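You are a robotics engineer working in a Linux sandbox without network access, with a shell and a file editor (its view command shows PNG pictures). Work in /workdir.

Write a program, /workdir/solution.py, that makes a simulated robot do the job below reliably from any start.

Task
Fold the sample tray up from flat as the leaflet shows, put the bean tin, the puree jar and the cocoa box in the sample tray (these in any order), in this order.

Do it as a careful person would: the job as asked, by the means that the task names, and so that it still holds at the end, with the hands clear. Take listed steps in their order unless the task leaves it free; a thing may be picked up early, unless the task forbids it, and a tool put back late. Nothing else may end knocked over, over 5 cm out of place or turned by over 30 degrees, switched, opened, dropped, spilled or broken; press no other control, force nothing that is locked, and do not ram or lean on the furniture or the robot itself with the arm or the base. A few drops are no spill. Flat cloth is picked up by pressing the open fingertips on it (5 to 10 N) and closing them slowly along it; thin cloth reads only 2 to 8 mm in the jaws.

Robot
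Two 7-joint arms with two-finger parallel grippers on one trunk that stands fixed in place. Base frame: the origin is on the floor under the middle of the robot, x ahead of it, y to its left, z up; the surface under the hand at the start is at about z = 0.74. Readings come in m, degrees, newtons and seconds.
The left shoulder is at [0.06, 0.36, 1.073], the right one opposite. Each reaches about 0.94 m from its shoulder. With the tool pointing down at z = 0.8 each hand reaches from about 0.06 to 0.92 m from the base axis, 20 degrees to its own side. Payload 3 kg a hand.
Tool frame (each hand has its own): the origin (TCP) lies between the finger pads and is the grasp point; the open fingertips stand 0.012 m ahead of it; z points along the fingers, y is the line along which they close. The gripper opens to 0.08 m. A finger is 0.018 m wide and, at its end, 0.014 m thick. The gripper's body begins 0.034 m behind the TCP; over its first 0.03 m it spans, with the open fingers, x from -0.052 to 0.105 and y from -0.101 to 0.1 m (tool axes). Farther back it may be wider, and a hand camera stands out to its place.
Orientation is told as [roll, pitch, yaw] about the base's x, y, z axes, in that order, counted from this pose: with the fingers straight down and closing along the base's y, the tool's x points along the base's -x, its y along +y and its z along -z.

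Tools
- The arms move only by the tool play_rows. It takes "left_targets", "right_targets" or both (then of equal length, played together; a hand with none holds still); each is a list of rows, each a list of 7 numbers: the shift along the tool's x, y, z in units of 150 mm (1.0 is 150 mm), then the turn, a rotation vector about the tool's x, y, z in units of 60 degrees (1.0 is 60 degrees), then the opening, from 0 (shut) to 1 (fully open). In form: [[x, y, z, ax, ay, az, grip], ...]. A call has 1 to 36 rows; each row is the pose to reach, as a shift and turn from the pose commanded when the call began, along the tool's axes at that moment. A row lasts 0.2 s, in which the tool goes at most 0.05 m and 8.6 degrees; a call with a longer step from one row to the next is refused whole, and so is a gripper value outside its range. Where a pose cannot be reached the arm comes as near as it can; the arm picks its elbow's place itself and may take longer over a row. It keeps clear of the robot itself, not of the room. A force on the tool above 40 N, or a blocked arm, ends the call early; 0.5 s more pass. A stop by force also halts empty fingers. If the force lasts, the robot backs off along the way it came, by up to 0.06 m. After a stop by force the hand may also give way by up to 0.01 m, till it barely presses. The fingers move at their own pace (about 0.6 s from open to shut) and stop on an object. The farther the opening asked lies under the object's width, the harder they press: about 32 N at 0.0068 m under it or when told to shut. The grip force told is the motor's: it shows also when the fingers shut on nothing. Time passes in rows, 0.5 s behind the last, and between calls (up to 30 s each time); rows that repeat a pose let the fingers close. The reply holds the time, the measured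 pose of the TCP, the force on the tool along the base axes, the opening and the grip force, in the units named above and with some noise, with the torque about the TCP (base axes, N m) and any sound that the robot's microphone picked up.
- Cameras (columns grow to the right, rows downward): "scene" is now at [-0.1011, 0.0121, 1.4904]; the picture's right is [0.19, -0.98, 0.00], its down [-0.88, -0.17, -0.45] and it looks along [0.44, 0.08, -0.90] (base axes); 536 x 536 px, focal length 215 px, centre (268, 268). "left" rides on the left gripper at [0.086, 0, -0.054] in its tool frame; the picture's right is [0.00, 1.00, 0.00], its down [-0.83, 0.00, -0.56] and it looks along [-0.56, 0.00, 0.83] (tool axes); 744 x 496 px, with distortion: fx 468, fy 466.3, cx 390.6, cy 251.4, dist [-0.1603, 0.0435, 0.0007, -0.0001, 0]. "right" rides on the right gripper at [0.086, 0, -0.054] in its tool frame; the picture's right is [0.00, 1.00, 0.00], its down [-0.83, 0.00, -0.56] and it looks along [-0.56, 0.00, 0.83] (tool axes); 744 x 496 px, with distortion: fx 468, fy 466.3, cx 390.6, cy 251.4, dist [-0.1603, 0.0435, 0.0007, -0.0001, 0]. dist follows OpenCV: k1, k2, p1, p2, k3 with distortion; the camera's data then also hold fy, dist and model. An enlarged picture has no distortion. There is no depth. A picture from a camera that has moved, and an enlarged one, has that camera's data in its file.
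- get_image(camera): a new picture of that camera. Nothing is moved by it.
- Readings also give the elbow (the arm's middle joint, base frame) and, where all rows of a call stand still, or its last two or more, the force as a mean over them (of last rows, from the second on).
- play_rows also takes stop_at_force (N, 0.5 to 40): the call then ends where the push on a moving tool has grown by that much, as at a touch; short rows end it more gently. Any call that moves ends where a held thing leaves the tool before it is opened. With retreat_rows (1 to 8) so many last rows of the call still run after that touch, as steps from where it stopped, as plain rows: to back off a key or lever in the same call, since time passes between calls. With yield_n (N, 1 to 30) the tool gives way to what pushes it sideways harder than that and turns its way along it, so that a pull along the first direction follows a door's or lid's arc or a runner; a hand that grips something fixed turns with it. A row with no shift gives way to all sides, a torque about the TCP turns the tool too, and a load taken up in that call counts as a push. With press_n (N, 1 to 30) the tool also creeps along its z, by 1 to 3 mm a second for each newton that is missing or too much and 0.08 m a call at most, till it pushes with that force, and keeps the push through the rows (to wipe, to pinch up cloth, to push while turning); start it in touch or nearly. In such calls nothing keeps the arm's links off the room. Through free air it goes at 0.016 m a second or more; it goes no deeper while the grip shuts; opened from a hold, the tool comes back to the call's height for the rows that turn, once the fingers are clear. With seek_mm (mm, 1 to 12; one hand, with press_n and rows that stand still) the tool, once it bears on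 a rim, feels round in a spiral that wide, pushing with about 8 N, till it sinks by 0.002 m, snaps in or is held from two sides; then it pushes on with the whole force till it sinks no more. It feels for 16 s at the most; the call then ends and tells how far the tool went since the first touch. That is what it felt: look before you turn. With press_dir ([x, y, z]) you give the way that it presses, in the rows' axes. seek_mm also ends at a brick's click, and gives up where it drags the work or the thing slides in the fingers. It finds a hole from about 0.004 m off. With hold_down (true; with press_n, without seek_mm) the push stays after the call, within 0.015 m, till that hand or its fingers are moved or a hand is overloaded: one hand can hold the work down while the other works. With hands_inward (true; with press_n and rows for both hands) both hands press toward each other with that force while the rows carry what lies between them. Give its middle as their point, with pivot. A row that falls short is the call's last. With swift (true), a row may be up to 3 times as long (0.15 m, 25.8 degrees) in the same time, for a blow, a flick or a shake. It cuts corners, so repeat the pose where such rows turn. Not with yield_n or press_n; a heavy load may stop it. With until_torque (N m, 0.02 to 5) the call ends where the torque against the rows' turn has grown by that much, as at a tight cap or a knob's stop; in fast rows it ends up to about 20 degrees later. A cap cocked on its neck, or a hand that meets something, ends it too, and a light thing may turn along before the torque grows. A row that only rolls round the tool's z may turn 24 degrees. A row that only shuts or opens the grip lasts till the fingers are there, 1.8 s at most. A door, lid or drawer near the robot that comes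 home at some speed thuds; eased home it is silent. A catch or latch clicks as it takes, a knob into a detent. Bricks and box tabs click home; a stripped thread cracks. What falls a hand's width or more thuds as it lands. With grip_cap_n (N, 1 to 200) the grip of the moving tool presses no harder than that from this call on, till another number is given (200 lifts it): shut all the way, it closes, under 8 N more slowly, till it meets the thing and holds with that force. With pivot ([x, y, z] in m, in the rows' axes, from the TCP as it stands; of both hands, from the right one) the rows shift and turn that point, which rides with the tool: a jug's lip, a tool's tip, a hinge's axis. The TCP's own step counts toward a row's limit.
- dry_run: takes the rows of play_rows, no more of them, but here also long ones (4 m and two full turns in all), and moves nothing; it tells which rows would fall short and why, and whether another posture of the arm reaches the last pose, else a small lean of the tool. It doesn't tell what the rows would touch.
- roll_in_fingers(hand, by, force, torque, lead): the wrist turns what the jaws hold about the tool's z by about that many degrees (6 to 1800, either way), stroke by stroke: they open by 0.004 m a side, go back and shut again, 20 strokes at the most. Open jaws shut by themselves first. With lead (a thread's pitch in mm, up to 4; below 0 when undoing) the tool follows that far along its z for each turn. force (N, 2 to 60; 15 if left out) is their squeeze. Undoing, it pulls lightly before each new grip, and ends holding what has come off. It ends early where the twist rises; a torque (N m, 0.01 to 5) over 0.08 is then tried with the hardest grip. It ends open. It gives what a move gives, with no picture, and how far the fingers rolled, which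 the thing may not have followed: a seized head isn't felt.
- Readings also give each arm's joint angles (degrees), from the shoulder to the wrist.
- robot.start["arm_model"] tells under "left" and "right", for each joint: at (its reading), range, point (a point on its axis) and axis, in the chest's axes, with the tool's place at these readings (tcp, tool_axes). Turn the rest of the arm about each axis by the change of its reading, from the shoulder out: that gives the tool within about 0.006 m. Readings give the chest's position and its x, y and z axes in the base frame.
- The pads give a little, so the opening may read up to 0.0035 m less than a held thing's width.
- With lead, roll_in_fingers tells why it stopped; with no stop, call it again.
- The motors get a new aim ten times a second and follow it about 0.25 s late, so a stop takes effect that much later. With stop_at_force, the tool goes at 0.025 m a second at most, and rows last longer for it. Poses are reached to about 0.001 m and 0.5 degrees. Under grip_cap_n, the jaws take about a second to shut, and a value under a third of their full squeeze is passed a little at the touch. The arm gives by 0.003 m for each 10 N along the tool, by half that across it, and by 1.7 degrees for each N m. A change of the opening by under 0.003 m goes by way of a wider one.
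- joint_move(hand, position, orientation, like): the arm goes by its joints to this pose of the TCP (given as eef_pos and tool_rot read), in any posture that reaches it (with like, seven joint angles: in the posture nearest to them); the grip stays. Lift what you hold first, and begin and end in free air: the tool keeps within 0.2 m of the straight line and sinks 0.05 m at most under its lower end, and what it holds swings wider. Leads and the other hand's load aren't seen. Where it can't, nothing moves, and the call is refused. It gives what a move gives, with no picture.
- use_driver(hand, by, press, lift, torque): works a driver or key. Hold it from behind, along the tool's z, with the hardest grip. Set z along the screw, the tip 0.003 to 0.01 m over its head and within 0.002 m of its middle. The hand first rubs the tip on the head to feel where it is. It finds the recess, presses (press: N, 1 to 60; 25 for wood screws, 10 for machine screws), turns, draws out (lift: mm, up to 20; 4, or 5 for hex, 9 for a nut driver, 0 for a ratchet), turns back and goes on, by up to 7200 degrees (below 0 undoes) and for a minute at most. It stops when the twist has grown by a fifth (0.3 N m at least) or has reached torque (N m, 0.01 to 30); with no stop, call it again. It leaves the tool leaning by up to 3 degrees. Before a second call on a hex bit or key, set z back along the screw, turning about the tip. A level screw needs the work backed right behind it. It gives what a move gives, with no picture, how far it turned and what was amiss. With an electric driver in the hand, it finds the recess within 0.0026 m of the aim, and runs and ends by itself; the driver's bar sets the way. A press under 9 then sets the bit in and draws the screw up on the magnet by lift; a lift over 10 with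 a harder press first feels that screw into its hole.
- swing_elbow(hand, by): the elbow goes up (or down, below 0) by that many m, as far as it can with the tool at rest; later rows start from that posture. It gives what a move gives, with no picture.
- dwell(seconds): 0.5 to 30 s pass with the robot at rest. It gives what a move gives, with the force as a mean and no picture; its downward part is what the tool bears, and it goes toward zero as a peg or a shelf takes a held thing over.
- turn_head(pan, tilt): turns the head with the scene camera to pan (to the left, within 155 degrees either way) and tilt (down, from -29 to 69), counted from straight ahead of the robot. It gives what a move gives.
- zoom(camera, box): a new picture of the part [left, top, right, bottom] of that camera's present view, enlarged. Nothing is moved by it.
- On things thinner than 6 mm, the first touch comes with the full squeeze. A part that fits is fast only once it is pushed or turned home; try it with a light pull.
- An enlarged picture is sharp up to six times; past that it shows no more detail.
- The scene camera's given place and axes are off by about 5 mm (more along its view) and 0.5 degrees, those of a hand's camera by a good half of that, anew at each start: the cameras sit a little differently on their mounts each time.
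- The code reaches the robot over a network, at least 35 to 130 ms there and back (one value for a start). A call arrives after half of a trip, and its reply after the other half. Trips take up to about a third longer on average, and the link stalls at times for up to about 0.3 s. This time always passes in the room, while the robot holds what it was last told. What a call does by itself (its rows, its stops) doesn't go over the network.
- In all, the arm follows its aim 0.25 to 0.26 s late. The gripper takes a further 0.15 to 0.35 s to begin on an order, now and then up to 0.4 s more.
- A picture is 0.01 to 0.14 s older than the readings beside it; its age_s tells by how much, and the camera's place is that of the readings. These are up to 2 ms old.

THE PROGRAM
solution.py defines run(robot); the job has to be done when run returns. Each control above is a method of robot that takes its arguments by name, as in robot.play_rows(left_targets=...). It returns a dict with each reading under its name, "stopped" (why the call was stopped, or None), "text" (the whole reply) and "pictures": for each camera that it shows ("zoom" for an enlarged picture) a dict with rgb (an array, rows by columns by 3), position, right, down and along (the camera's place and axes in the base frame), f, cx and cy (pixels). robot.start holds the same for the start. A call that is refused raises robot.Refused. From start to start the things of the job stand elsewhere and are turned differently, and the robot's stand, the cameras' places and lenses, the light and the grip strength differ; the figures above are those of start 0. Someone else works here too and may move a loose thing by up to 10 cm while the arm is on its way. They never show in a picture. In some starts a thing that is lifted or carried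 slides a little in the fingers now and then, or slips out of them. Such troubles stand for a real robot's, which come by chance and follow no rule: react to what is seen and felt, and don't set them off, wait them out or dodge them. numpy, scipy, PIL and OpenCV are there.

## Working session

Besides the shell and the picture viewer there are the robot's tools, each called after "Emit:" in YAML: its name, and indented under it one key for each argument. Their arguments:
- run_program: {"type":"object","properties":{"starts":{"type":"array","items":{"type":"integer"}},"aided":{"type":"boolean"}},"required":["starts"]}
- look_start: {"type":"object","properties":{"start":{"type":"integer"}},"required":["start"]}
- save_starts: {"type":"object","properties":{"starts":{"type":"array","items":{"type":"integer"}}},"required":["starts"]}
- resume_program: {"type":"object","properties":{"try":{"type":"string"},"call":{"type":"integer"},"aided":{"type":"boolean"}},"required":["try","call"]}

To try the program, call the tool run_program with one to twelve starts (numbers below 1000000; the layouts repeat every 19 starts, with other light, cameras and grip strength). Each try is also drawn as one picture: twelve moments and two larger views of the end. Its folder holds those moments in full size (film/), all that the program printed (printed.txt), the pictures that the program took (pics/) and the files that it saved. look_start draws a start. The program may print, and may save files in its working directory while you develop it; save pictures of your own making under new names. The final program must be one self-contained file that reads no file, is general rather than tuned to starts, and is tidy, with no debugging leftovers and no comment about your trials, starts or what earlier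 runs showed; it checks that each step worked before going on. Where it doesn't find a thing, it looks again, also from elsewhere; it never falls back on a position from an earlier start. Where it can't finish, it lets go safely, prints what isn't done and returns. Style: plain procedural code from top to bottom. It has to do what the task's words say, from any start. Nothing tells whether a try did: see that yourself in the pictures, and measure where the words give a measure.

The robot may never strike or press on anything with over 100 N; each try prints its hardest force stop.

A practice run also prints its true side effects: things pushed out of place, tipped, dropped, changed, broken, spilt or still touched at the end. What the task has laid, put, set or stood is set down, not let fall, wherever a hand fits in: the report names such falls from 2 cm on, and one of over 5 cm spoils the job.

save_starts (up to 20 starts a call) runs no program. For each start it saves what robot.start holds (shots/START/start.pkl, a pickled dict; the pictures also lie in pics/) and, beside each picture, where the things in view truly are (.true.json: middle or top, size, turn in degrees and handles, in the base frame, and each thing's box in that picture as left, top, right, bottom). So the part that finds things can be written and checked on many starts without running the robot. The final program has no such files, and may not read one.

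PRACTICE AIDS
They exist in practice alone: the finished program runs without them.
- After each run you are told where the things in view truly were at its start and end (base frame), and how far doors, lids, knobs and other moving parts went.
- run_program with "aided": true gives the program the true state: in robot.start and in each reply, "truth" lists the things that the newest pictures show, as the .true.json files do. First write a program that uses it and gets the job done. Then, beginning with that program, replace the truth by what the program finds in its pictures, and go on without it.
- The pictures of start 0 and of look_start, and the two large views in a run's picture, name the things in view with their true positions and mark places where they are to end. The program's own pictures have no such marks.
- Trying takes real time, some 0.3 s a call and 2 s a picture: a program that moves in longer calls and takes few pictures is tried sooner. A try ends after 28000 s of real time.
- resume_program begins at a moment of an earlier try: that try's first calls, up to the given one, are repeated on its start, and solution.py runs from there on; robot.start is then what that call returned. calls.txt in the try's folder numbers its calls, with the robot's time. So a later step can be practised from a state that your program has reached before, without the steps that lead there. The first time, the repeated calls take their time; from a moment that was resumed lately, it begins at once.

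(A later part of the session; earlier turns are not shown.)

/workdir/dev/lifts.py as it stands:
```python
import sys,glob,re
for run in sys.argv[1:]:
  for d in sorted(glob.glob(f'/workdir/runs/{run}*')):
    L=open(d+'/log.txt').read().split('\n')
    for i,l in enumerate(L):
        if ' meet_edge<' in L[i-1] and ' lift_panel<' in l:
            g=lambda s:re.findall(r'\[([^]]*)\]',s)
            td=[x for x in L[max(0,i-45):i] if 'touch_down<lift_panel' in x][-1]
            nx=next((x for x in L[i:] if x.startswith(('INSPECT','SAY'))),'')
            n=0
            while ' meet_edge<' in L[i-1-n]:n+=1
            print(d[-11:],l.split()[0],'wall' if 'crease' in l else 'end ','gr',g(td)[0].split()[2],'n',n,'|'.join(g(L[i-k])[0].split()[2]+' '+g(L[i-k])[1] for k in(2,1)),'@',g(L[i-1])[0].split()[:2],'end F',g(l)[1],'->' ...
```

```bash
cd /workdir; for s in 38 42 48; do grep -B7 -m1 "pinch_end" runs/055_start$s/log.txt | grep "^#" | sed -E 's/ j-?[0-9]+,-?[0-9]+$//' | cut -c1-100 | head -5; grep -A14 -m1 "SAY.*end wall" runs/055_start$s/log.txt | grep -E "^INSPECT|^SURVEY" | cut -c1-150; grep -A24 -m1 "SAY.*end wall" runs/055_start$s/log.txt | grep -E "^INSPECT" | cut -c1-150; done; python3 dev/lifts.py 055 | grep " end " | cut -c1-140
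```

```text
#299 meet_edge<lift_panel r [0.2 -235.8 0.7] F [0.2 -5.9 0.5] g0.0 t581
#300 lift_panel<roll_end r [-0.5 -184.7 46.9] F [0.8 -0.8 -0.1] g0.0 t588
#301 roll_end<close_end r [-0.9 -226.4 39.4] F [-1.6 -1.2 1.9] g79.8 t593
#302 roll_end<close_end r [-0.3 -105.0 49.2] F [0.2 -0.1 0.5] g79.9 t600
#303 roll_end<close_end r [0.3 -104.4 34.7] F [1.0 -0.5 0.6] g79.9 t602
SURVEY 315 [438.5 -1.3 -0.7] box [366 -392 14] e-10,17,0 tin [462 428 0] e1,8 jar [555 -301 0] e-9,13 edge [246.0 0.0 -0.5] 424.9
INSPECT 320 [438.5 -3.3 -0.7] [86 92 91 90 20 90] TRUE [438 -2 -1.0] bw=85 fw=90 lbe=87 lfe=88 liw=92 low=18 rbe=90 rfe=90
#306 meet_edge<lift_panel r [0.9 -236.3 0.4] F [0.6 -5.0 -0.3] g0.0 t615
#307 lift_panel<roll_end r [0.8 -184.1 47.2] F [0.2 -0.3 0.1] g0.0 t622
#308 roll_end<close_end r [0.7 -229.7 39.3] F [1.4 -0.6 2.3] g79.2 t627
#309 roll_end<close_end r [-0.8 -109.1 50.9] F [-0.1 -0.4 0.1] g79.9 t634
#310 roll_end<close_end r [0.9 -107.8 35.2] F [1.0 -1.2 0.8] g79.9 t636
SURVEY 323 [575.2 3.0 2.7] box [476 -315 42] e4,-3,2 tin [490 394 0] e13,-3 jar [676 -327 0] e7,-6 edge [408.0 0.0 -0.5] 424.9
INSPECT 327 [574.7 2.0 2.7] [88 88 88 88 18 90] TRUE [573 2 2.0] bw=87 fw=88 lbe=85 lfe=88 liw=92 low=18 rbe=87 rfe=88
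#302 meet_edge<lift_panel r [-1.4 -237.6 0.8] F [-1.9 -4.5 0.6] g0.1 t611
#303 lift_panel<roll_end r [-0.9 -183.2 45.8] F [0.2 0.0 0.7] g0.1 t618
#304 roll_end<close_end r [-0.7 -224.2 40.1] F [-0.8 -0.4 1.2] g80.0 t622
#305 roll_end<close_end r [-0.6 -104.2 51.5] F [0.1 -0.6 1.3] g80.1 t630
#306 roll_end<close_end r [-0.3 -101.8 35.8] F [0.1 -0.8 1.4] g80.1 t632
SURVEY 319 [429.5 15.4 -1.6] box [552 -307 37] e9,-7,0 tin [368 358 0] e6,3 jar [469 -428 0] e9,-11 edge [250.0 0.0 0.0] 470.0
INSPECT 323 [429.5 15.4 -1.3] [87 92 87 88 2 103] TRUE [429 15 -1.0] bw=90 fw=87 lbe=87 lfe=87 rbe=90 rfe=88 riw=92 row=21
055_start22 #146 wall gr 0.4 n 14 0.4 -4.3 -2.2 1.2|0.4 -4.5 -2.9 0.4 @ ['-134.3', '-64.4'] end F 0.5 -0.5 -0.3 -> 21 6
055_start22 #207 wall gr 0.6 n 18 0.8 -2.7 -1.4 0.2|1.1 -3.9 -0.5 0.1 @ ['-131.9', '-66.6'] end F -1.9 -0.1 0.8 -> 89 2
055_start22 #267 wall gr 0.1 n 16 0.6 4.0 -0.1 0.8|0.6 5.1 -1.1 0.6 @ ['134.4', '-65.8'] end F 1.4 0.0 0.7 -> 90 88
055_start22 #407 end  gr 0.3 n 18 0.5 0.2 -3.3 1.1|0.5 -0.7 -6.7 0.4 @ ['0.6', '-233.6'] end F -0.2 -0.2 1.0 -> 88 87 92 87 86
055_start22 #461 end  gr 0.3 n 8 0.5 -0.1 2.3 -0.2|0.6 -0.5 3.8 -0.1 @ ['-0.7', '237.6'] end F 1.2 1.3 0.6 -> 89 88 90 16
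055_start25 #112 wall gr 0.6 n 13 1.1 -2.6 -0.2 -0.7|1.1 -4.3 -3.9 0.1 @ ['-136.0', '-67.5'] end F -0.3 -0.4 0.1 -> 1 0
055_start25 #151 wall gr 0.4 n 14 0.5 -3.0 -0.6 -0.3|0.5 -3.9 -1.4 0.3 @ ['-134.8', '-66.0'] end F -1.4 -0.0 0.0 -> 88 0
055_start25 #197 wall gr 0.2 n 20 0.6 2.8 0.4 0.6|0.5 4.1 -0.8 -0.5 @ ['134.0', '-64.5'] end F 1.1 -0.1 1.4 -> 88 88
055_start25 #332 end  gr 0.4 n 16 0.4 -1.4 -2.7 0.3|0.1 -1.4 -5.8 0.6 @ ['1.0', '-234.6'] end F 0.2 -1.4 0.7 -> 87 88 90 88 90
055_start25 #384 end  gr 0.3 n 8 0.7 0.9 1.7 0.1|0.8 0.6 4.9 -0.7 @ ['0.9', '238.9'] end F 1.2 0.7 1.2 -> 86 88 90 76
055_start38 #136 wall gr 0.3 n 16 0.4 -3.7 -3.7 0.4|0.4 -4.7 -3.4 1.1 @ ['-134.9', '-62.8'] end F -2.4 0.8 0.9 -> 90 0
055_start38 #173 wall gr 0.3 n 11 0.7 2.7 0.1 1.2|0.7 4.0 -0.1 0.2 @ ['137.2', '-61.7'] end F 2.2 -0.8 0.8 -> 90 90
055_start38 #300 end  gr 0.4 n 13 0.7 0.9 -3.3 0.5|0.7 0.2 -5.9 0.5 @ ['0.2', '-235.8'] end F 0.8 -0.8 -0.1 ->  wall is not folded between t
055_start39 #133 wall gr 0.2 n 15 0.2 -4.7 -1.7 3.1|0.2 -5.0 -3.4 1.6 @ ['-133.5', '-66.9'] end F 0.1 -0.2 0.5 -> 16 0
055_start39 #180 wall gr 0.3 n 20 1.0 -3.5 -0.1 0.6|0.3 -5.1 -1.5 1.6 @ ['-131.3', '-64.8'] end F -2.1 -0.2 1.5 -> 90 0
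055_start39 #236 wall gr 0.5 n 12 1.4 3.1 0.5 -0.8|1.2 3.6 -1.1 -0.2 @ ['137.1', '-65.4'] end F 1.8 -0.3 1.9 -> 92 88
055_start39 #375 end  gr 0.3 n 11 0.4 -0.4 -2.6 -0.4|0.3 1.2 -4.2 0.7 @ ['-0.6', '-235.8'] end F 0.7 -0.4 0.4 -> 88 88 85 91 90
055_start39 #427 end  gr 0.6 n 10 1.1 -0.2 2.0 -0.1|0.6 0.3 5.2 0.0 @ ['-1.2', '237.3'] end F 1.0 0.3 0.1 -> 86 89 90 76
055_start42 #120 wall gr 0.4 n 16 0.4 -5.5 0.2 2.5|0.3 -4.8 -0.1 -0.1 @ ['-134.3', '-66.1'] end F -0.5 0.2 0.2 -> 3 0
055_start42 #161 wall gr 0.7 n 13 0.4 -4.0 -2.6 2.2|0.4 -4.1 -2.5 0.5 @ ['-135.4', '-67.5'] end F -0.2 0.7 2.4 -> 87 0
055_start42 #203 wall gr 0.2 n 16 0.3 2.8 -1.3 0.8|0.4 5.3 -0.2 0.4 @ ['133.9', '-67.3'] end F 2.4 -2.7 1.0 -> 87 88
055_start42 #307 end  gr 0.3 n 13 0.3 -0.0 -3.1 1.3|0.4 0.6 -5.0 -0.3 @ ['0.9', '-236.3'] end F 0.2 -0.3 0.1 ->  wall is not folded between 
055_start45 #130 wall gr 0.5 n 14 0.4 -3.2 -2.3 1.1|0.4 -4.7 -3.3 0.7 @ ['-136.6', '-65.9'] end F -1.6 1.3 1.4 -> 88 3
055_start45 #192 wall gr 0.4 n 20 0.4 2.2 -0.8 -0.1|0.5 4.9 -1.1 1.6 @ ['131.8', '-66.7'] end F 1.0 1.2 0.4 -> 88 88
055_start45 #333 end  gr 0.3 n 16 0.3 1.0 -3.0 -0.5|0.5 1.8 -5.7 -0.2 @ ['0.8', '-233.5'] end F 0.4 -0.6 0.6 -> 86 87 90 86 86
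055_start45 #385 end  gr 0.3 n 12 0.3 -0.1 3.4 3.1|0.5 -0.2 6.5 0.0 @ ['1.7', '237.1'] end F -0.2 1.3 0.7 -> 84 88 86 76
055_start48 #155 wall gr 0.5 n 13 0.8 -3.0 -2.5 -0.5|0.3 -5.6 -5.0 -1.0 @ ['-134.7', '-65.3'] end F -1.6 1.1 2.2 -> 90 0
055_start48 #199 wall gr 0.3 n 15 0.5 2.7 1.2 0.6|1.0 4.1 0.4 0.4 @ ['134.4', '-63.6'] end F 2.2 -0.5 1.6 -> 89 90
055_start48 #303 end  gr 0.5 n 10 0.8 -1.6 -4.0 2.7|0.8 -1.9 -4.5 0.6 @ ['-1.4', '-237.6'] end F 0.2 0.0 0.7 ->  wall is not folded between 
055_start49 #89 wall gr 0.4 n 8 0.4 -3.3 -0.4 1.0|0.5 -5.1 -2.6 1.0 @ ['-138.1', '-63.2'] end F -1.8 0.7 1.1 -> 86 0
055_start49 #151 wall gr 0.3 n 18 0.8 2.2 -1.0 0.4|1.1 4.0 0.1 -0.7 @ ['132.9', '-64.7'] end F 1.6 -1.0 2.1 -> 86 88
055_start49 #274 end  gr 0.3 n 17 0.5 -0.6 -0.2 0.3|0.6 0.5 -3.8 0.1 @ ['0.7', '-232.3'] end F -0.8 -1.1 -0.4 -> 85 89 91 86 90
055_start49 #325 end  gr 0.3 n 5 0.7 0.5 3.1 -0.2|0.7 0.6 5.4 0.5 @ ['-0.3', '240.6'] end F 0.5 -0.1 0.4 -> 86 88 89 74
055_start51 #90 wall gr 0.3 n 17 0.4 -1.9 -1.5 0.8|0.2 -5.6 -3.4 2.3 @ ['-133.2', '-65.5'] end F -2.2 0.9 0.9 -> 90 0
055_start52 #129 wall gr 0.3 n 16 0.6 -3.6 -2.5 0.7|0.6 -5.7 -3.7 1.2 @ ['-135.1', '-65.8'] end F -0.0 0.1 -1.4 -> 20 2
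055_start52 #232 wall gr 0.2 n 17 0.8 -3.4 -0.4 1.2|0.3 -5.4 -2.0 2.1 @ ['-133.0', '-66.4'] end F -1.4 1.0 0.0 -> 91 0
055_start52 #291 wall gr 0.5 n 17 0.4 3.0 -1.4 0.4|0.9 4.2 -1.8 0.1 @ ['134.7', '-66.2'] end F 2.3 0.6 1.6 -> 92 89
055_start52 #393 end  gr 0.3 n 13 0.6 0.9 -2.5 0.7|0.4 -0.5 -6.8 2.2 @ ['-0.4', '-235.5'] end F -0.2 -0.9 1.6 -> 88 90 90 88 89
055_start52 #446 end  gr 0.6 n 11 0.6 -0.0 2.4 0.4|0.6 0.1 3.8 -0.6 @ ['-0.0', '237.2'] end F -0.3 0.6 1.4 -> 87 90 89 80
055_start55 #80 wall gr 0.3 n 15 0.6 -2.7 -0.2 -0.4|0.5 -3.9 -1.6 -0.3 @ ['-134.1', '-64.2'] end F -2.6 1.5 1.2 -> 87 4
055_start55 #120 wall gr 0.3 n 12 0.8 2.6 -1.5 -0.7|0.4 4.7 -0.6 0.0 @ ['135.1', '-65.0'] end F 1.1 0.3 2.1 -> 87 88
055_start55 #233 end  gr 0.2 n 7 0.6 1.3 -3.5 1.0|0.6 2.4 -5.6 -0.1 @ ['0.8', '-239.0'] end F -0.5 -1.2 1.6 -> 87 88 86 87 86
055_start55 #294 end  gr 0.5 n 17 0.7 0.3 2.9 0.0|0.7 0.1 4.5 -0.2 @ ['1.5', '234.8'] end F -0.8 0.4 0.5 -> 86 88 86 78
055_start56 #110 wall gr 0.3 n 19 0.3 -3.7 -2.9 0.3|0.3 -5.3 -5.2 1.5 @ ['-133.2', '-66.4'] end F -2.9 -0.0 1.3 -> 90 0
055_start56 #149 wall gr 0.1 n 15 1.0 5.9 0.7 5.2|0.9 5.7 -1.1 2.6 @ ['135.8', '-66.2'] end F 1.4 0.1 0.2 -> 89 88
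055_start56 #253 end  gr 0.3 n 15 0.6 0.5 -2.4 0.0|0.7 1.3 -5.5 -0.7 @ ['-0.6', '-233.9'] end F -0.5 -1.5 0.8 -> 84 90 90 87 89
055_start56 #305 end  gr 0.5 n 8 0.5 1.4 2.4 0.6|0.5 0.8 4.2 -0.7 @ ['-2.0', '238.4'] end F -0.6 0.6 0.5 -> 86 88 89 105
```

```bash
cd /workdir; wc -l src/*.py; cat src/a_head.py; cat src/c_motion.py
```

```text
  139 src/a_head.py
  261 src/b_vision.py
  177 src/c_motion.py
  635 src/d_job.py
 1212 total
"""Fold the sample tray up from its flat blank, then put the tin, the jar and the box in it.

Lengths are in mm and angles in degrees; heights count from the table top.
A frame is (x, y, yaw) on the table. The tray's frame has x across the tray, away from
the robot, and y along it. A hand's pose is (x, y, z, yaw, tilt, roll, grip), where
x, y, z is the point midway between the fingertips.
"""
from itertools import product
from types import SimpleNamespace

import cv2
import numpy as np
from scipy.spatial.transform import Rotation

TABLE_TOP = np.array([0.0, 0.0, 740.0])
FINGERS_DOWN = np.diag([-1.0, 1.0, -1.0])
TCP_TO_TIPS = np.array([0.0, 0.0, 12.0])
TIPS_TO_CAMERA = np.array([86.0, 0.0, -66.0])
FINGER = 14.0
SIDES = {"left": 1, "right": -1}
NEAR, FAR = -1, 1
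ENDS = (-1, 1)
EARS = [(side, end) for end in ENDS for side in (FAR, NEAR)]
# The angle of every crease: the long walls, the ears, and each end's outer and inner wall.
FLAT = dict.fromkeys([NEAR, FAR, *EARS, *((wall, end) for wall in ("outer", "inner") for end in ENDS)], 0)

# The blank: creases and free edges, measured from its middle.
WALL_CREASE, WALL_HEIGHT = 66.0, 57.0
EAR_CREASE, END_CREASE, KNEE, FLAP_EDGE = 103.5, 106.0, 163.0, 223.0
# The middle of a finished end wall.
END_WALL = 103.7

# For each thing: its size and its place along the tray.
THINGS = {
    "cocoa box": SimpleNamespace(length=52, width=36, height=46, place=0),
    "bean tin": SimpleNamespace(length=51, width=51, height=50, place=57),
    "puree jar": SimpleNamespace(length=46, width=46, height=49, place=-56),
}


class Trouble(Exception):
    """A step did not go as planned."""


# ---------------------------------------------------------------- geometry

def cos(angle):
    return np.cos(np.radians(angle))


def sin(angle):
    return np.sin(np.radians(angle))


def wrap(angle, period):
    return (angle + period / 2) % period - period / 2


def to_world(frame, points):
    """Points (x, y, ...) of a frame, in the robot's coordinates."""
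    out = np.array(points, float)
    x, y = out[..., 0].copy(), out[..., 1].copy()
    out[..., 0] = frame[0] + cos(frame[2]) * x - sin(frame[2]) * y
    out[..., 1] = frame[1] + sin(frame[2]) * x + cos(frame[2]) * y
    return out


def to_frame(frame, points):
    out = np.array(points, float)
    out[..., :2] -= frame[:2]
    return to_world((0, 0, -frame[2]), out)


def rectangle(x0, x1, y0, y1, z):
    return np.array([(x0, y0, z), (x1, y0, z), (x1, y1, z), (x0, y1, z)], float)


def grid(xs, ys, z):
    x, y = np.meshgrid(xs, ys, indexing="ij")
    return np.stack([x, y, np.full(x.shape, z)], -1).astype(float)


def distance_to_area(points, frame, x0, x1, y0, y1):
    """How far points lie from a rectangle given in a frame; below zero inside it."""
    local = to_frame(frame, points)
    dx = np.maximum(x0 - local[..., 0], local[..., 0] - x1)
    dy = np.maximum(y0 - local[..., 1], local[..., 1] - y1)
    return np.hypot(np.maximum(dx, 0), np.maximum(dy, 0)) + np.minimum(np.maximum(dx, dy), 0)


def wall_points(side, wall, up, y, inward=0.0):
    """Points of a long wall standing at an angle: up the wall, along it, and off its inner face."""
    up, y, inward = np.broadcast_arrays(up, y, inward)
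    return np.stack([side * (WALL_CREASE + up * cos(wall) - inward * sin(wall)), y,
                     1.5 + up * sin(wall) + inward * cos(wall)], -1)


def ear_points(side, end, wall, ear, up, out):
    out = np.array(out, float)
    return wall_points(side, wall, up, end * (EAR_CREASE + out * cos(ear)), out * sin(ear))


def end_panels(end, folds):
    """An end's outer and inner wall; the last two corners of each are its outer edge."""
    outer, inner = folds["outer", end], folds["outer", end] + folds["inner", end]
    foot = np.array([0, end * END_CREASE, 1.5])
    knee = foot + (KNEE - END_CREASE) * np.array([0, end * cos(outer), sin(outer)])
    edge = knee + (FLAP_EDGE - KNEE) * np.array([0, end * cos(inner), sin(inner)])
    across = np.array([[1, 0, 0], [-1, 0, 0]])
    return [np.vstack([foot + WALL_CREASE * across, knee - WALL_CREASE * across]),
            np.vstack([knee + 63 * across, edge - 60.5 * across])]


def tray_panels(folds):
    """The card's panels in the tray's frame, for the given state of its folds."""
    panels = [rectangle(-WALL_CREASE, WALL_CREASE, -END_CREASE, END_CREASE, 1.5)]
    for side in (NEAR, FAR):
        panels.append(wall_points(side, folds[side], [0, 0, WALL_HEIGHT, WALL_HEIGHT],
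                                  EAR_CREASE * np.array([-1, 1, 1, -1])))
    for side, end in EARS:
        panels.append(ear_points(side, end, folds[side], folds[side, end],
                                 [1.5, 55, 52, 38, 1.5], [0, 0, 36.5, 61.5, 61.5]))
    return panels + [panel for end in ENDS for panel in end_panels(end, folds)]


def tray_lines(folds):
    """Points on the thin pale lines seen from above: the slots and the cut edges of standing panels."""
    open_ends = [end for end in ENDS if folds["outer", end] < 80]
    lines = [grid(side * np.arange(22, 49, 2), [end * 100.3], 1.5)[:, 0] for side in (NEAR, FAR) for end in open_ends]
    out = np.arange(2, 61, 2)
    for end in ENDS:
        if 30 < folds["outer", end] + folds["inner", end] < 170:
            lines.append(np.linspace(*end_panels(end, folds)[1][2:], 60))
    for side in (NEAR, FAR):
        if folds[side] > 45:
            lines.append(wall_points(side, folds[side], WALL_HEIGHT, np.arange(-100, 101, 2)))
            lines += [ear_points(side, end, folds[side], folds[side, end],
                                 np.interp(out, [0, 36.5, 61.5], [55, 52, 38]), out) for end in open_ends]
    return np.vstack(lines)
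# ---------------------------------------------------------------- moving the hands

TRAVEL_HEIGHT = 120
SHOULDERS = {hand: np.array([60.0, side * 360.0]) for hand, side in SIDES.items()}
PARKED = {hand: np.array([400, side * 520, 320, 0, 0, 0, 1.0]) for hand, side in SIDES.items()}
PARKED_JOINTS = {hand: [side * 25, -30, 0, 145, 0, 65, side * 25] for hand, side in SIDES.items()}
# With the fingers straight down, a hand works between these distances from its shoulder.
NEAREST, FARTHEST = 275, 780


def orientation(pose):
    return Rotation.from_euler("xyz", pose[5:2:-1], degrees=True).as_matrix() @ FINGERS_DOWN


def pose_in(frame, x, y, z, yaw, grip, tilt=0, roll=0):
    return np.array([*to_world(frame, (x, y, z)), frame[2] + yaw, tilt, roll, grip])


def measured(bot, hand):
    """Where a hand's fingertips are, and its axes."""
    axes = Rotation.from_euler("xyz", bot.reading[hand + "_tool_rot"], degrees=True).as_matrix() @ FINGERS_DOWN
    return np.array(bot.reading[hand + "_eef_pos"]) * 1000 - TABLE_TOP + axes @ TCP_TO_TIPS, axes


def force(bot, hand):
    """The force on a hand, along the tray's axes."""
    return to_world((0, 0, -bot.tray[2]), bot.reading[hand + "_force"])


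def finger_gap(bot, hand):
    return bot.reading[hand + "_finger_gap"] * 1000


def take_measured_pose(bot, hand):
    """After a stop the robot counts its rows from where the hand is."""
    tips, axes = measured(bot, hand)
    roll, tilt, yaw = bot.reading[hand + "_tool_rot"]
    aim = bot.aim[hand]
    bot.aim[hand] = np.array([*tips, aim[3] + wrap(yaw - aim[3], 360), tilt, roll, aim[6]])
    bot.origin[hand] = (tips - axes @ TCP_TO_TIPS, axes)


def shifted(bot, hand, dx=0.0, dy=0.0, dz=0.0, grip=None):
    """A hand's present aim, shifted along the tray's axes."""
    pose = bot.aim[hand].copy()
    pose[:3] += to_world((0, 0, bot.tray[2]), (dx, dy, dz))
    pose[6] = pose[6] if grip is None else grip
    return pose


def note(bot, reply):
    bot.reading = reply
    bot.clicks += sum(line.count("click") for line in reply["text"].splitlines() if line.startswith("heard"))


def play(bot, paths, step=40.0, rest=1, **options):
    """Move hands together along lists of poses, by `step` a row at most.

    A straight descent may be given stop_at_force; the result tells whether a touch ended it.
    """
    rows = {hand: [bot.aim[hand]] for hand in paths}
    for poses in zip(*paths.values()):
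        changes = {hand: pose - rows[hand][-1] for hand, pose in zip(paths, poses)}
        count = int(np.ceil(max(max(np.linalg.norm(c[:3]) / step, np.linalg.norm(c[3:6]) / 7.5, 1.0)
                                for c in changes.values()) - 1e-6))
        for hand, pose in zip(paths, poses):
            rows[hand] += [pose - changes[hand] * (1, 1, 1, 1, 1, 1, 0) * k / count for k in reversed(range(count))]
    rows = {hand: poses[1:] + poses[-1:] * rest for hand, poses in rows.items()}
    for first in range(0, len(next(iter(rows.values()))), 36):
        targets, origins = {}, {}
        for hand in paths:
            start, start_axes = bot.origin[hand]
            targets[hand + "_targets"] = []
            for pose in rows[hand][first:first + 36]:
                axes = orientation(pose)
                origins[hand] = (pose[:3] - axes @ TCP_TO_TIPS, axes)
                shift = start_axes.T @ (origins[hand][0] - start) / 150
                turn = np.degrees(Rotation.from_matrix(start_axes.T @ axes).as_rotvec()) / 60
                targets[hand + "_targets"].append([*shift.tolist(), *turn.tolist(), float(pose[6])])
        note(bot, bot.robot.play_rows(**targets, **options))
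        for hand in paths:
            bot.aim[hand], bot.origin[hand] = rows[hand][first:first + 36][-1], origins[hand]
        stopped, short = bot.reading["stopped"], "out of reach" in bot.reading["text"]
        if stopped and "as much as was asked" in stopped:
            for hand in paths:
                bot.aim[hand][2] = measured(bot, hand)[0][2]
                bot.origin[hand] = (bot.aim[hand][:3] - origins[hand][1] @ TCP_TO_TIPS, origins[hand][1])
            return True
        if stopped or short:
            for hand in paths:
                take_measured_pose(bot, hand)
            raise Trouble(stopped or "a pose is out of reach")
    return False


def insist(bot, paths, *pace, **options):
    """Play a short move, and once more if it is stopped on the way."""
    try:
        play(bot, paths, *pace, **options)
    except Trouble:
        play(bot, paths, *pace, **options)


def detour(hand, start, goal):
    """A pose on the way from start to goal that keeps the hand far enough from its shoulder."""
    way = np.linspace(start, goal, 13)[2:-2]
    distances = np.linalg.norm(way[:, :2] - SHOULDERS[hand], axis=1)
    pose, distance = way[distances.argmin()], distances.min()
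    if distance < NEAREST + 10:
        pose[:2] = SHOULDERS[hand] + (pose[:2] - SHOULDERS[hand]) * (NEAREST + 35) / distance
    pose[6] = goal[6]
    return pose


def travel(bot, goals):
    """Bring hands to poses by way of a height that clears the tray and the things, and keep the elbows up."""
    paths = {}
    for hand, goal in goals.items():
        up, over = bot.aim[hand].copy(), goal.copy()
        up[2], over[2] = max(up[2], TRAVEL_HEIGHT), max(over[2], TRAVEL_HEIGHT)
        paths[hand] = [up, detour(hand, up, over), over]
    play(bot, paths, rest=0)
    for hand in goals:
        if abs(bot.reading[hand + "_joint angles"][2]) > 25:
            note(bot, bot.robot.swing_elbow(hand=hand, by=0.2))
            take_measured_pose(bot, hand)
    play(bot, {hand: [goal] for hand, goal in goals.items()}, rest=3)
    for hand in goals:
        if np.linalg.norm(measured(bot, hand)[0] - bot.aim[hand][:3]) > 3:
            take_measured_pose(bot, hand)
            play(bot, {hand: [goals[hand]]})


def park(bot):
    """Both hands high and to the sides, and the elbows over the shoulders, out of the head camera's way."""
    goals = {hand: pose for hand, pose in PARKED.items() if np.linalg.norm(pose - bot.aim[hand]) > 10}
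    if goals:
        travel(bot, goals)
    for hand in SIDES:
        if abs(bot.reading[hand + "_joint angles"][2]) > 25:
            place = (PARKED[hand][:3] - FINGERS_DOWN @ TCP_TO_TIPS + TABLE_TOP) / 1000
            try:
                note(bot, bot.robot.joint_move(hand=hand, position=place.tolist(), orientation=[0, 0, 0],
                                               like=PARKED_JOINTS[hand]))
                take_measured_pose(bot, hand)
            except bot.robot.Refused:
                print(f"The {hand} elbow stays where it is.")


def touch_down(bot, hand, step=0.6):
    """Lower a hand from a few mm above the table until its fingertips touch."""
    for _ in range(3):
        try:
            if play(bot, {hand: [shifted(bot, hand, dz=-bot.aim[hand][2] - 8)]}, step, 0, stop_at_force=3):
                if measured(bot, hand)[0][2] < 4:
                    return
            else:
                break
        except Trouble:
            play(bot, {hand: [shifted(bot, hand, dz=3)]}, rest=4)
    raise Trouble("the fingertips did not find the table")


def bear_down(bot, hand, newtons, dx=0.0):
    """Press a hand down on what it touches, and draw it across the tray, until this hand moves again."""
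    shift = bot.origin[hand][1].T @ to_world((0, 0, bot.tray[2]), (dx, 0, 0)) / 150
    rows = [[*(shift * min(k / 5, 1)).tolist(), 0, 0, 0, float(bot.aim[hand][6])] for k in range(1, 9)]
    note(bot, bot.robot.play_rows(**{hand + "_targets": rows}, press_n=newtons, hold_down=True))
    take_measured_pose(bot, hand)
    if bot.reading["stopped"] or force(bot, hand)[2] < 0.4 * newtons:
        raise Trouble("the card is not held down")


def look(bot, camera):
    return prepare(bot.robot.get_image(camera=camera)["pictures"][camera])
```

```bash
cd /workdir; sed -n 1,420p src/d_job.py
```

```text
# ---------------------------------------------------------------- looking over the table

def survey(bot):
    """Find the tray, the table and the things with the head camera, from other angles if need be."""
    park(bot)
    tray, bot.things = None, {}
    missing = [name for name in THINGS if name not in bot.packed]
    for pan, tilt in ((0, 50), (15, 58), (-15, 58)):
        if (pan, tilt) != bot.head:
            note(bot, bot.robot.turn_head(pan=pan, tilt=tilt))
            bot.head = (pan, tilt)
        wide = look(bot, "scene")
        tray = find_tray(wide, bot.folds) if tray is None else tray
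        if tray is None:
            continue
        bot.table = bot.table or find_table(wide, tray)
        views = []
        for y in (400, 0, -400):
            middle = project(wide, to_world(bot.table.edge, (230, y, 0)))
            box = np.clip([*(middle - 85), *(middle + 85)], 0, min(wide.teal.shape) - 1).astype(int)
            views.append(prepare(bot.robot.zoom(camera="scene", box=box.tolist())["pictures"]["zoom"]))
        found = {name: find_thing(name, views, bot.table.top) for name in missing}
        bot.things.update({name: frame for name, frame in found.items() if frame is not None})
        missing = [name for name in missing if name not in bot.things]
        if not missing:
            break
    if tray is None:
        raise Trouble("the tray is not found")
    # A place measured from close by is the better one for as long as the head camera agrees with it.
    if (abs(tray - bot.tray) > (12, 12, 3)).any():
        bot.tray = tray


def inspect(bot):
    """Measure the tray's place and the angles of its loose creases from above, with the left hand's camera."""
    for _ in range(3):
        pose = pose_in(bot.tray, -50, 15, 310, 0, 1, tilt=25)
        pose[:3] -= orientation(pose) @ TIPS_TO_CAMERA
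        travel(bot, {"left": pose, "right": PARKED["right"]})
        view = look(bot, "left")
        fit = fit_tray(view, bot.tray, bot.folds, bot.loose, close=True)
        if fit is None:
            survey(bot)
            continue
        moved = np.linalg.norm(fit[0][:2] - bot.tray[:2])
        bot.tray, bot.folds = fit
        if moved < 40:
            return view
    raise Trouble("the tray is not recognised from above")


# ---------------------------------------------------------------- moving the things

GRASP_HEIGHT = 20
GRIP = 25


def hand_for(frame):
    return "left" if frame[1] > 0 else "right"


def lean_for(frame):
    """How far a hand has to lean, back or forward, to reach a place."""
    distance = np.linalg.norm(frame[:2] - SHOULDERS[hand_for(frame)])
    return 20 if distance < NEAREST else -15 if distance > FARTHEST else 0


def grasp_yaw(bot, name):
    """The hand's yaw that leaves the fingers and the palm the most room."""
    frame, thing = bot.things[name], THINGS[name]
    yaws = np.arange(-90, 91, 15) if thing.length == thing.width else wrap(frame[2] + np.array([0, 90]), 180)
    if lean_for(frame):
        outward = frame[:2] - SHOULDERS[hand_for(frame)]
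        yaws = yaws[abs(yaws - np.degrees(np.arctan2(outward[1], outward[0]))) <= 45]

    def room(yaw):
        hand = (frame[0], frame[1], yaw)
        body = to_world(hand, [(24, 100), (24, -100), (-24, 100), (-24, -100), (65, 0), (-105, 30), (-105, -30)])
        gaps = [35, distance_to_area(body, bot.table.edge, bot.table.depth + 15, 2000, *bot.table.leaflet).min()]
        gaps += [distance_to_area(other[:2], hand, -9, 9, -54, 54) - 30
                 for other_name, other in bot.things.items() if other_name != name]
        if bot.folds[NEAR] > 20:
            fingers = to_world(hand, [(0, 47), (0, -47)])
            gaps.append(abs(distance_to_area(fingers, bot.tray, -68, 68, -105, 105)).min() - 12)
        return min(gaps) - 0.02 * abs(yaw)

    return max(yaws, key=room)


def grasp(bot, name, hand):
    """Close a hand on a thing, after a last look at it from just above."""
    # Glare may hide a thing from one viewpoint.
    for dx, dy, height in ((0, 0, 160), (40, 0, 200), (0, -70 * SIDES[hand], 180), (0, 0, 140), (40, 0, 200)):
        frame, yaw = bot.things[name], grasp_yaw(bot, name)
        above = to_world((frame[0], frame[1], yaw), (dx, 0, height)) + (0, dy, 0)
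        travel(bot, {hand: np.array([*above, yaw, lean_for(frame), 0, 1])})
        near = np.linalg.norm(grid(PLAN_XS, PLAN_YS, 0)[..., :2] - frame[:2], axis=2) < 160
        seen = find_thing(name, [look(bot, hand)], near & (bot.table.top > 0))
        if seen is not None:
            bot.things[name] = seen
            if np.linalg.norm(seen[:2] - frame[:2]) < 25:
                break
    else:
        raise Trouble(f"the {name} is not below the hand")
    thing = THINGS[name]
    if thing.length != thing.width:
        yaw += wrap(seen[2] - yaw, 90)
    lean = bot.aim[hand][4]
    play(bot, {hand: [pose_in((seen[0], seen[1], yaw), -12 * sin(lean), 0, 75, 0, 1, lean)]})
    if play(bot, {hand: [shifted(bot, hand, dz=GRASP_HEIGHT - 75)]}, 5, stop_at_force=6):
        raise Trouble(f"the fingers met something beside the {name}")
    play(bot, {hand: [shifted(bot, hand, grip=0)]}, rest=7, grip_cap_n=GRIP)
    if not thing.width - 8 < finger_gap(bot, hand) < thing.length + 4:
        play(bot, {hand: [shifted(bot, hand, grip=1)]}, rest=4)
        raise Trouble(f"the {name} is not in the fingers")


def lower(bot, hand):
    """Lower what a hand holds until it stands. True if that is at about the height of the table."""
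    fast = GRASP_HEIGHT + 12 - bot.aim[hand][2]
    if fast > -1 or not play(bot, {hand: [shifted(bot, hand, dz=fast)]}, 4, 0, stop_at_force=5):
        play(bot, {hand: [shifted(bot, hand, dz=GRASP_HEIGHT - 4 - bot.aim[hand][2])]}, 1.2, stop_at_force=3.5)
    return bot.aim[hand][2] < GRASP_HEIGHT + 28


def carry(bot, name, hand, goal):
    """Take a held thing to a frame, just above the table while the way is clear, and lower it there."""
    width = finger_gap(bot, hand)
    low = shifted(bot, hand, dz=max(GRASP_HEIGHT + 10 - bot.aim[hand][2], 0))
    way = np.linspace(low, [goal[0], goal[1], low[2], goal[2], low[4], 0, 0], 40)
    clear = np.linalg.norm(way[:, :2] - SHOULDERS[hand], axis=1) > NEAREST - 3 * abs(low[4])
    for other, frame in bot.things.items():
        clear &= (other == name) | (np.linalg.norm(way[:, :2] - frame[:2], axis=1) > 82)
    if bot.folds[NEAR] > 20:
        length = END_CREASE if all(bot.folds["outer", end] == 90 for end in ENDS) else KNEE
        clear &= distance_to_area(way, bot.tray, -85, 85, -length, length) > 60
    path = [low, way[-1]]
    if not clear.all():
        foot = way[max(clear.argmin() - 1, 0)]
        up, over = foot.copy(), way[-1].copy()
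        up[2] = over[2] = GRASP_HEIGHT + 78
        path = [low, foot, up, detour(hand, up, over), over]
    for part in (path[:2], path[2:]):
        if part:
            play(bot, {hand: part}, 20, 1)
        if finger_gap(bot, hand) < width - 12:
            raise Trouble(f"the {name} has slipped from the fingers")
    if not lower(bot, hand):
        raise Trouble(f"something is in the way under the {name}")


def move_thing(bot, name, hand, goal):
    """Set a held thing down at a frame; if that fails, set it down where it came from."""
    start = bot.aim[hand][[0, 1, 3]]
    try:
        carry(bot, name, hand, goal)
    except Trouble:
        if finger_gap(bot, hand) > 20:
            carry(bot, name, hand, start)
        raise
    finally:
        let_go(bot)


def let_go(bot):
    """Open the hands and draw them up from what they hold: an end wall, or a thing, which is lowered first."""
    for hand in SIDES:
        gap, height, grip = finger_gap(bot, hand), bot.aim[hand][2], bot.aim[hand][6]
        if grip == 0 and gap > 20:
            if height > GRASP_HEIGHT + 28:
                lower(bot, hand)
            opening = min((gap + 18) / 80, 1)
        elif grip < 1 and gap > 0.7 and height < 55:
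            opening = 1
        else:
            continue
        play(bot, {hand: [shifted(bot, hand, grip=opening)]}, rest=5, grip_cap_n=GRIP)
        play(bot, {hand: [shifted(bot, hand, dz=55)]}, 15, 0)


def work_room(points, frames):
    """How far points are from where the blank and the hands will be, as the blank passes through frames."""
    gaps = []
    for a, b in zip(frames, frames[1:]):
        gaps += [distance_to_area(points, a + (b - a) * t, -123, 123, -225, 225) for t in np.linspace(0, 1, 9)]
        gaps.append(distance_to_area(points, b, -250, 250, -89, -41))
    gaps.append(distance_to_area(points, frames[-1], -24, 24, -350, 350))
    return np.min(gaps, axis=0)


def put_aside(bot, name, frames):
    """Stand a thing on the nearest bare spot that the folding leaves alone."""
    hand = hand_for(bot.things[name])
    others = [frame[:2] for other, frame in bot.things.items() if other != name]
    spots = grid(PLAN_XS, PLAN_YS, 0)[::5, ::5, :2]
    free = cv2.distanceTransform(bot.table.bare.astype(np.uint8), cv2.DIST_L2, 3)[::5, ::5] * PLAN_STEP > 40
    free &= (work_room(spots, frames) > 68) & (to_frame(bot.table.edge, spots)[..., 0] < bot.table.depth - 70)
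    free &= (to_frame(bot.table.edge, spots)[..., 0] > 60) & (spots[..., 1] * SIDES[hand] > 100)
    reach = np.linalg.norm(spots - SHOULDERS[hand], axis=2)
    free &= (reach > NEAREST + 35) & (reach < FARTHEST - 50)
    for other in others:
        free &= np.linalg.norm(spots - other, axis=2) > 100
    if not free.any():
        raise Trouble(f"there is no room to stand the {name} aside")
    spot = min(spots[free], key=lambda point: np.linalg.norm(point - bot.things[name][:2]))
    grasp(bot, name, hand)
    move_thing(bot, name, hand, (*spot, bot.aim[hand][3]))


def make_room(bot, spots=()):
    """Look over the table and stand aside whatever the blank or the hands would run into."""
    for _ in range(8):
        survey(bot)
        frames = [bot.tray, *(spots or [bot.tray])]
        room = {name: work_room(frame[:2], frames) for name, frame in bot.things.items()}
        name = min(room, key=room.get, default=None)
        if name is None or room[name] > 45:
            return
        try:
            put_aside(bot, name, frames)
        except Trouble as trouble:
            print(f"Standing the {name} aside: {trouble}.")
            let_go(bot)
    raise Trouble("the things could not be cleared from the work area")


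# ---------------------------------------------------------------- folding

def folding_spots(table):
    """Where the blank should lie for the near wall, for the far wall, and for the ears and ends.

    The finger needs table under it at the near wall, and the palm room before the leaflet at the
    far one; at the ends the hands must not come too close to their shoulders.
    """
    near = np.clip(table.depth - 290, 165, 200)
    far = np.clip(table.depth - 265, 95, near)
    ends = max(far, min(table.depth - 215, 440 - table.edge[0]))
    return [np.array([*to_world(table.edge, (depth, 0)), table.edge[2]]) for depth in (near, far, ends)]


def slide(bot, goal):
    """Slide the flat blank over the table under the fingertips of both hands."""
    start = bot.tray
    travel(bot, {hand: pose_in(start, 0, side * 112, 7, 0, 1) for hand, side in SIDES.items()})
    for hand in SIDES:
        touch_down(bot, hand, 1.0)
    places = {hand: to_frame(start, bot.aim[hand][:3])[:2] for hand in SIDES}
    length = np.linalg.norm(goal[:2] - start[:2]) + 2 * abs(goal[2] - start[2])
    for share in [0, 0, *np.linspace(0, 1.03, int(length / 15) + 2)]:
        heights = {hand: bot.aim[hand][2] - np.clip((9 - force(bot, hand)[2]) / 5, -1.5, 1.5) for hand in SIDES}
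        frame = start + (goal - start) * share
        play(bot, {hand: [pose_in(frame, *places[hand], heights[hand], 0, 1)] for hand in SIDES}, 1.3, 2)
    play(bot, {hand: [shifted(bot, hand, dz=30)] for hand in SIDES}, 10, 0)


def drag(bot, goal):
    """Draw the blank over the table by its standing near wall."""
    inspect(bot)
    x = -WALL_CREASE - 38 * cos(bot.folds[NEAR])
    travel(bot, {"left": PARKED["left"], "right": pose_in(bot.tray, x, 0, 70, 90, 0.6)})
    if play(bot, {"right": [shifted(bot, "right", dz=-44)]}, 5, stop_at_force=5):
        raise Trouble("the fingers met something beside the near wall")
    play(bot, {"right": [shifted(bot, "right", grip=0)]}, rest=7, grip_cap_n=GRIP)
    if finger_gap(bot, "right") < 0.7:
        raise Trouble("the near wall is not in the fingers")
    play(bot, {"right": [shifted(bot, "right", dz=1.5), pose_in(goal, x, 0, 27.5, 90, 0)]}, 5, 2)
    play(bot, {"right": [shifted(bot, "right", grip=0.6)]}, rest=4)
    play(bot, {"right": [shifted(bot, "right", dz=50)]}, 15, 0)


def bring_blank(bot, spots):
    """Bring the blank to the first of the spots, with the way to all of them cleared."""
    for _ in range(6):
        make_room(bot, spots)
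        dx, dy, turn = abs(bot.tray - spots[0])
        if dx < 12 and dy < 30 and turn < 4:
            return
        try:
            (drag if bot.folds[NEAR] > 70 else slide)(bot, spots[0])
        except Trouble as trouble:
            print(f"Moving the blank: {trouble}.")
            let_go(bot)
    raise Trouble("the blank could not be slid to a free spot")


def end_pose(bot, hand, y, z, grip):
    """A pose on the tray's axis at a hand's own end, with the fingers closing along the tray."""
    return pose_in(bot.tray, 0, SIDES[hand] * y, z, 0, grip)


def over_walls(bot, hand):
    """Where a hand waits with its palm just over the tops of both long walls."""
    return pose_in(bot.tray, 0, SIDES[hand] * 68, 22, -90 * SIDES[hand], 0)


def hold_tray(bot, hand):
    """Hold the tray down: with the fingertips on the flat card, or with the palm on both long walls."""
    if bot.aim[hand][6] == 1:
        touch_down(bot, hand, 1.0)
        bear_down(bot, hand, 22)
        return
    if not play(bot, {hand: [shifted(bot, hand, dz=5 - bot.aim[hand][2])]}, 1.0, 0, stop_at_force=3):
        raise Trouble("the palm did not find the long walls")
    # The palm takes the walls' tops along as the arm gives. It is steered to leave both equally upright,
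    # since a wall that leans out lifts its ears into the way of the end walls.
    goal = to_frame(bot.tray, measured(bot, hand)[0])[0] + 0.4 * (bot.folds[FAR] - bot.folds[NEAR])
    for give in (2.5, 0):
        miss = goal - to_frame(bot.tray, measured(bot, hand)[0])[0]
        if give or abs(miss) > 0.8:
            bear_down(bot, hand, 22, miss - give)


def finger_back(bot, hand, inward):
    """In the tray's frame, the lower edge of the shut fingers' side that faces inward."""
    tips, axes = measured(bot, hand)
    lead = np.sign(axes[:, 1] @ to_world((0, 0, bot.tray[2]), inward))
    return to_frame(bot.tray, tips + lead * FINGER * axes[:, 1])


def meet_edge(bot, hand, inward, ground):
    """Creep along the table until the fingers bear on the card's edge."""
    for _ in range(36):
        height = finger_back(bot, hand, inward)[2] - ground
        dx, dy, _ = inward * 0.6 * (height < 1)
        dz = 0.3 * (force(bot, hand)[2] > 1.5) - 0.4 * (height > 0.6)
        play(bot, {hand: [shifted(bot, hand, dx, dy, dz)]}, rest=2)
        push = -force(bot, hand) @ inward - 0.8 * max(force(bot, hand)[2], 0)
        if push > 3.6 and finger_back(bot, hand, inward)[2] < ground + 0.8:
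            return
    raise Trouble("the fingers did not meet the card's edge")


def lift_panel(bot, hand, holder, inward, edge):
    """From just off a flat panel's edge, pin the tray and push the edge up until the panel stands upright."""
    touch_down(bot, hand)
    ground = finger_back(bot, hand, inward)[2]
    play(bot, {hand: [shifted(bot, hand, dz=1.5)]}, rest=3)
    hold_tray(bot, holder)
    spare = -finger_back(bot, hand, inward) @ inward - edge - 4
    play(bot, {hand: [shifted(bot, hand, *inward * spare)]}, 2, 0)
    meet_edge(bot, hand, inward, ground)
    error = np.clip(finger_back(bot, hand, inward) @ inward + edge, -5, 5)
    bot.tray = np.array([*to_world(bot.tray, inward[:2] * error), bot.tray[2]])
    path = []
    for angle in (*np.arange(1, 10, 1.5), *np.arange(11, 84, 3)):
        # The shrinking radius takes the fingers under the panel.
        radius = np.interp(angle, [0, 15, 45, 60, 75, 90], [57, 55, 53.5, 51, 47, 45])
        path.append(shifted(bot, hand, *inward[:2] * (57 - radius * cos(angle)), radius * sin(angle)))
    play(bot, {hand: path}, rest=2)


def crease_long_wall(bot, side, peak):
    """While the left hand pins the base, the right lifts a long wall and bends it well past upright."""
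    def finger(x, z):
        return pose_in(bot.tray, side * (x + FINGER), -65, z, 90, 0)

    def arc(start, stop):
        return [finger(67 + 45 * cos(angle), 1 + 45 * sin(angle)) for angle in np.linspace(start, stop, 12)]

    edge, flat = WALL_CREASE + WALL_HEIGHT, bot.folds[side] < 25
    travel(bot, {"left": end_pose(bot, "left", 108, 7, 1), "right": finger(edge + 11, 6 if flat else 12)})
    if flat:
        lift_panel(bot, "right", "left", np.array([-side, 0, 0]), edge)
    else:
        hold_tray(bot, "left")
        play(bot, {"right": arc(20, 85)}, 6, 0)
    play(bot, {"right": arc(90, peak)}, rest=0)
    note(bot, bot.robot.dwell(seconds=12))
    play(bot, {"right": arc(peak, 65)}, rest=0)


def next_peak(bot, crease):
    """How far to bend a crease: farther than last time if it has sprung back too far since."""
    if crease not in bot.peaks:
        bot.peaks[crease] = 151 if crease in (NEAR, FAR) else 149
    elif bot.folds[crease] > 55:
        bot.peaks[crease] = min(bot.peaks[crease] + 88 - bot.folds[crease], 163)
    return bot.peaks[crease]


def raise_long_wall(bot, side):
    """One go at a long wall. True if it then stands."""
    bring_blank(bot, folding_spots(bot.table)[side == FAR:])
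    inspect(bot)
    if bot.folds[side] < 80:
        crease_long_wall(bot, side, next_peak(bot, side))
        inspect(bot)
    return bot.folds[side] >= 80


def crease_ear(bot, hand, side, peak):
    """Push an ear round its crease with the shut fingers, well past square."""
    end = SIDES[hand]

    def finger(angle, z=36):
        radius = np.interp(angle, [40, 85], [48, 40])
        x = WALL_CREASE + 0.5 - radius * sin(angle) + cos(angle) + FINGER * np.clip(5 * cos(angle), -1, 1)
        y = EAR_CREASE + radius * cos(angle) + sin(angle) + 9 * np.clip(5 * sin(angle), -1, 1)
        return pose_in(bot.tray, side * x, end * y, z, -90 * end, 0)

    start = max(bot.folds[side, end] - 40, min(bot.folds[side, end] - 18, -22))
    travel(bot, {hand: finger(start)})
    play(bot, {hand: [finger(angle) for angle in np.linspace(start, peak, 35)]}, 8, 0)
    note(bot, bot.robot.dwell(seconds=12))
    play(bot, {hand: [finger(angle) for angle in np.linspace(peak, 70, 10)] + [finger(70, 85)]}, 25, 0)


def fold_ears(bot, hand, holder):
    """One go at the two ears at a hand's end. True if both then stay square."""
    end = SIDES[hand]
    ears = [(FAR, end), (NEAR, end)]
    bot.loose += [ear for ear in ears if ear not in bot.loose]
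    make_room(bot)
    inspect(bot)
    if any(bot.folds[ear] < 81 for ear in ears):
        travel(bot, {holder: over_walls(bot, holder), hand: pose_in(bot.tray, 0, end * 170, TRAVEL_HEIGHT, -90 * end, 0)})
        hold_tray(bot, holder)
        for ear in ears:
            if bot.folds[ear] < 81:
                crease_ear(bot, hand, ear[0], next_peak(bot, ear))
```

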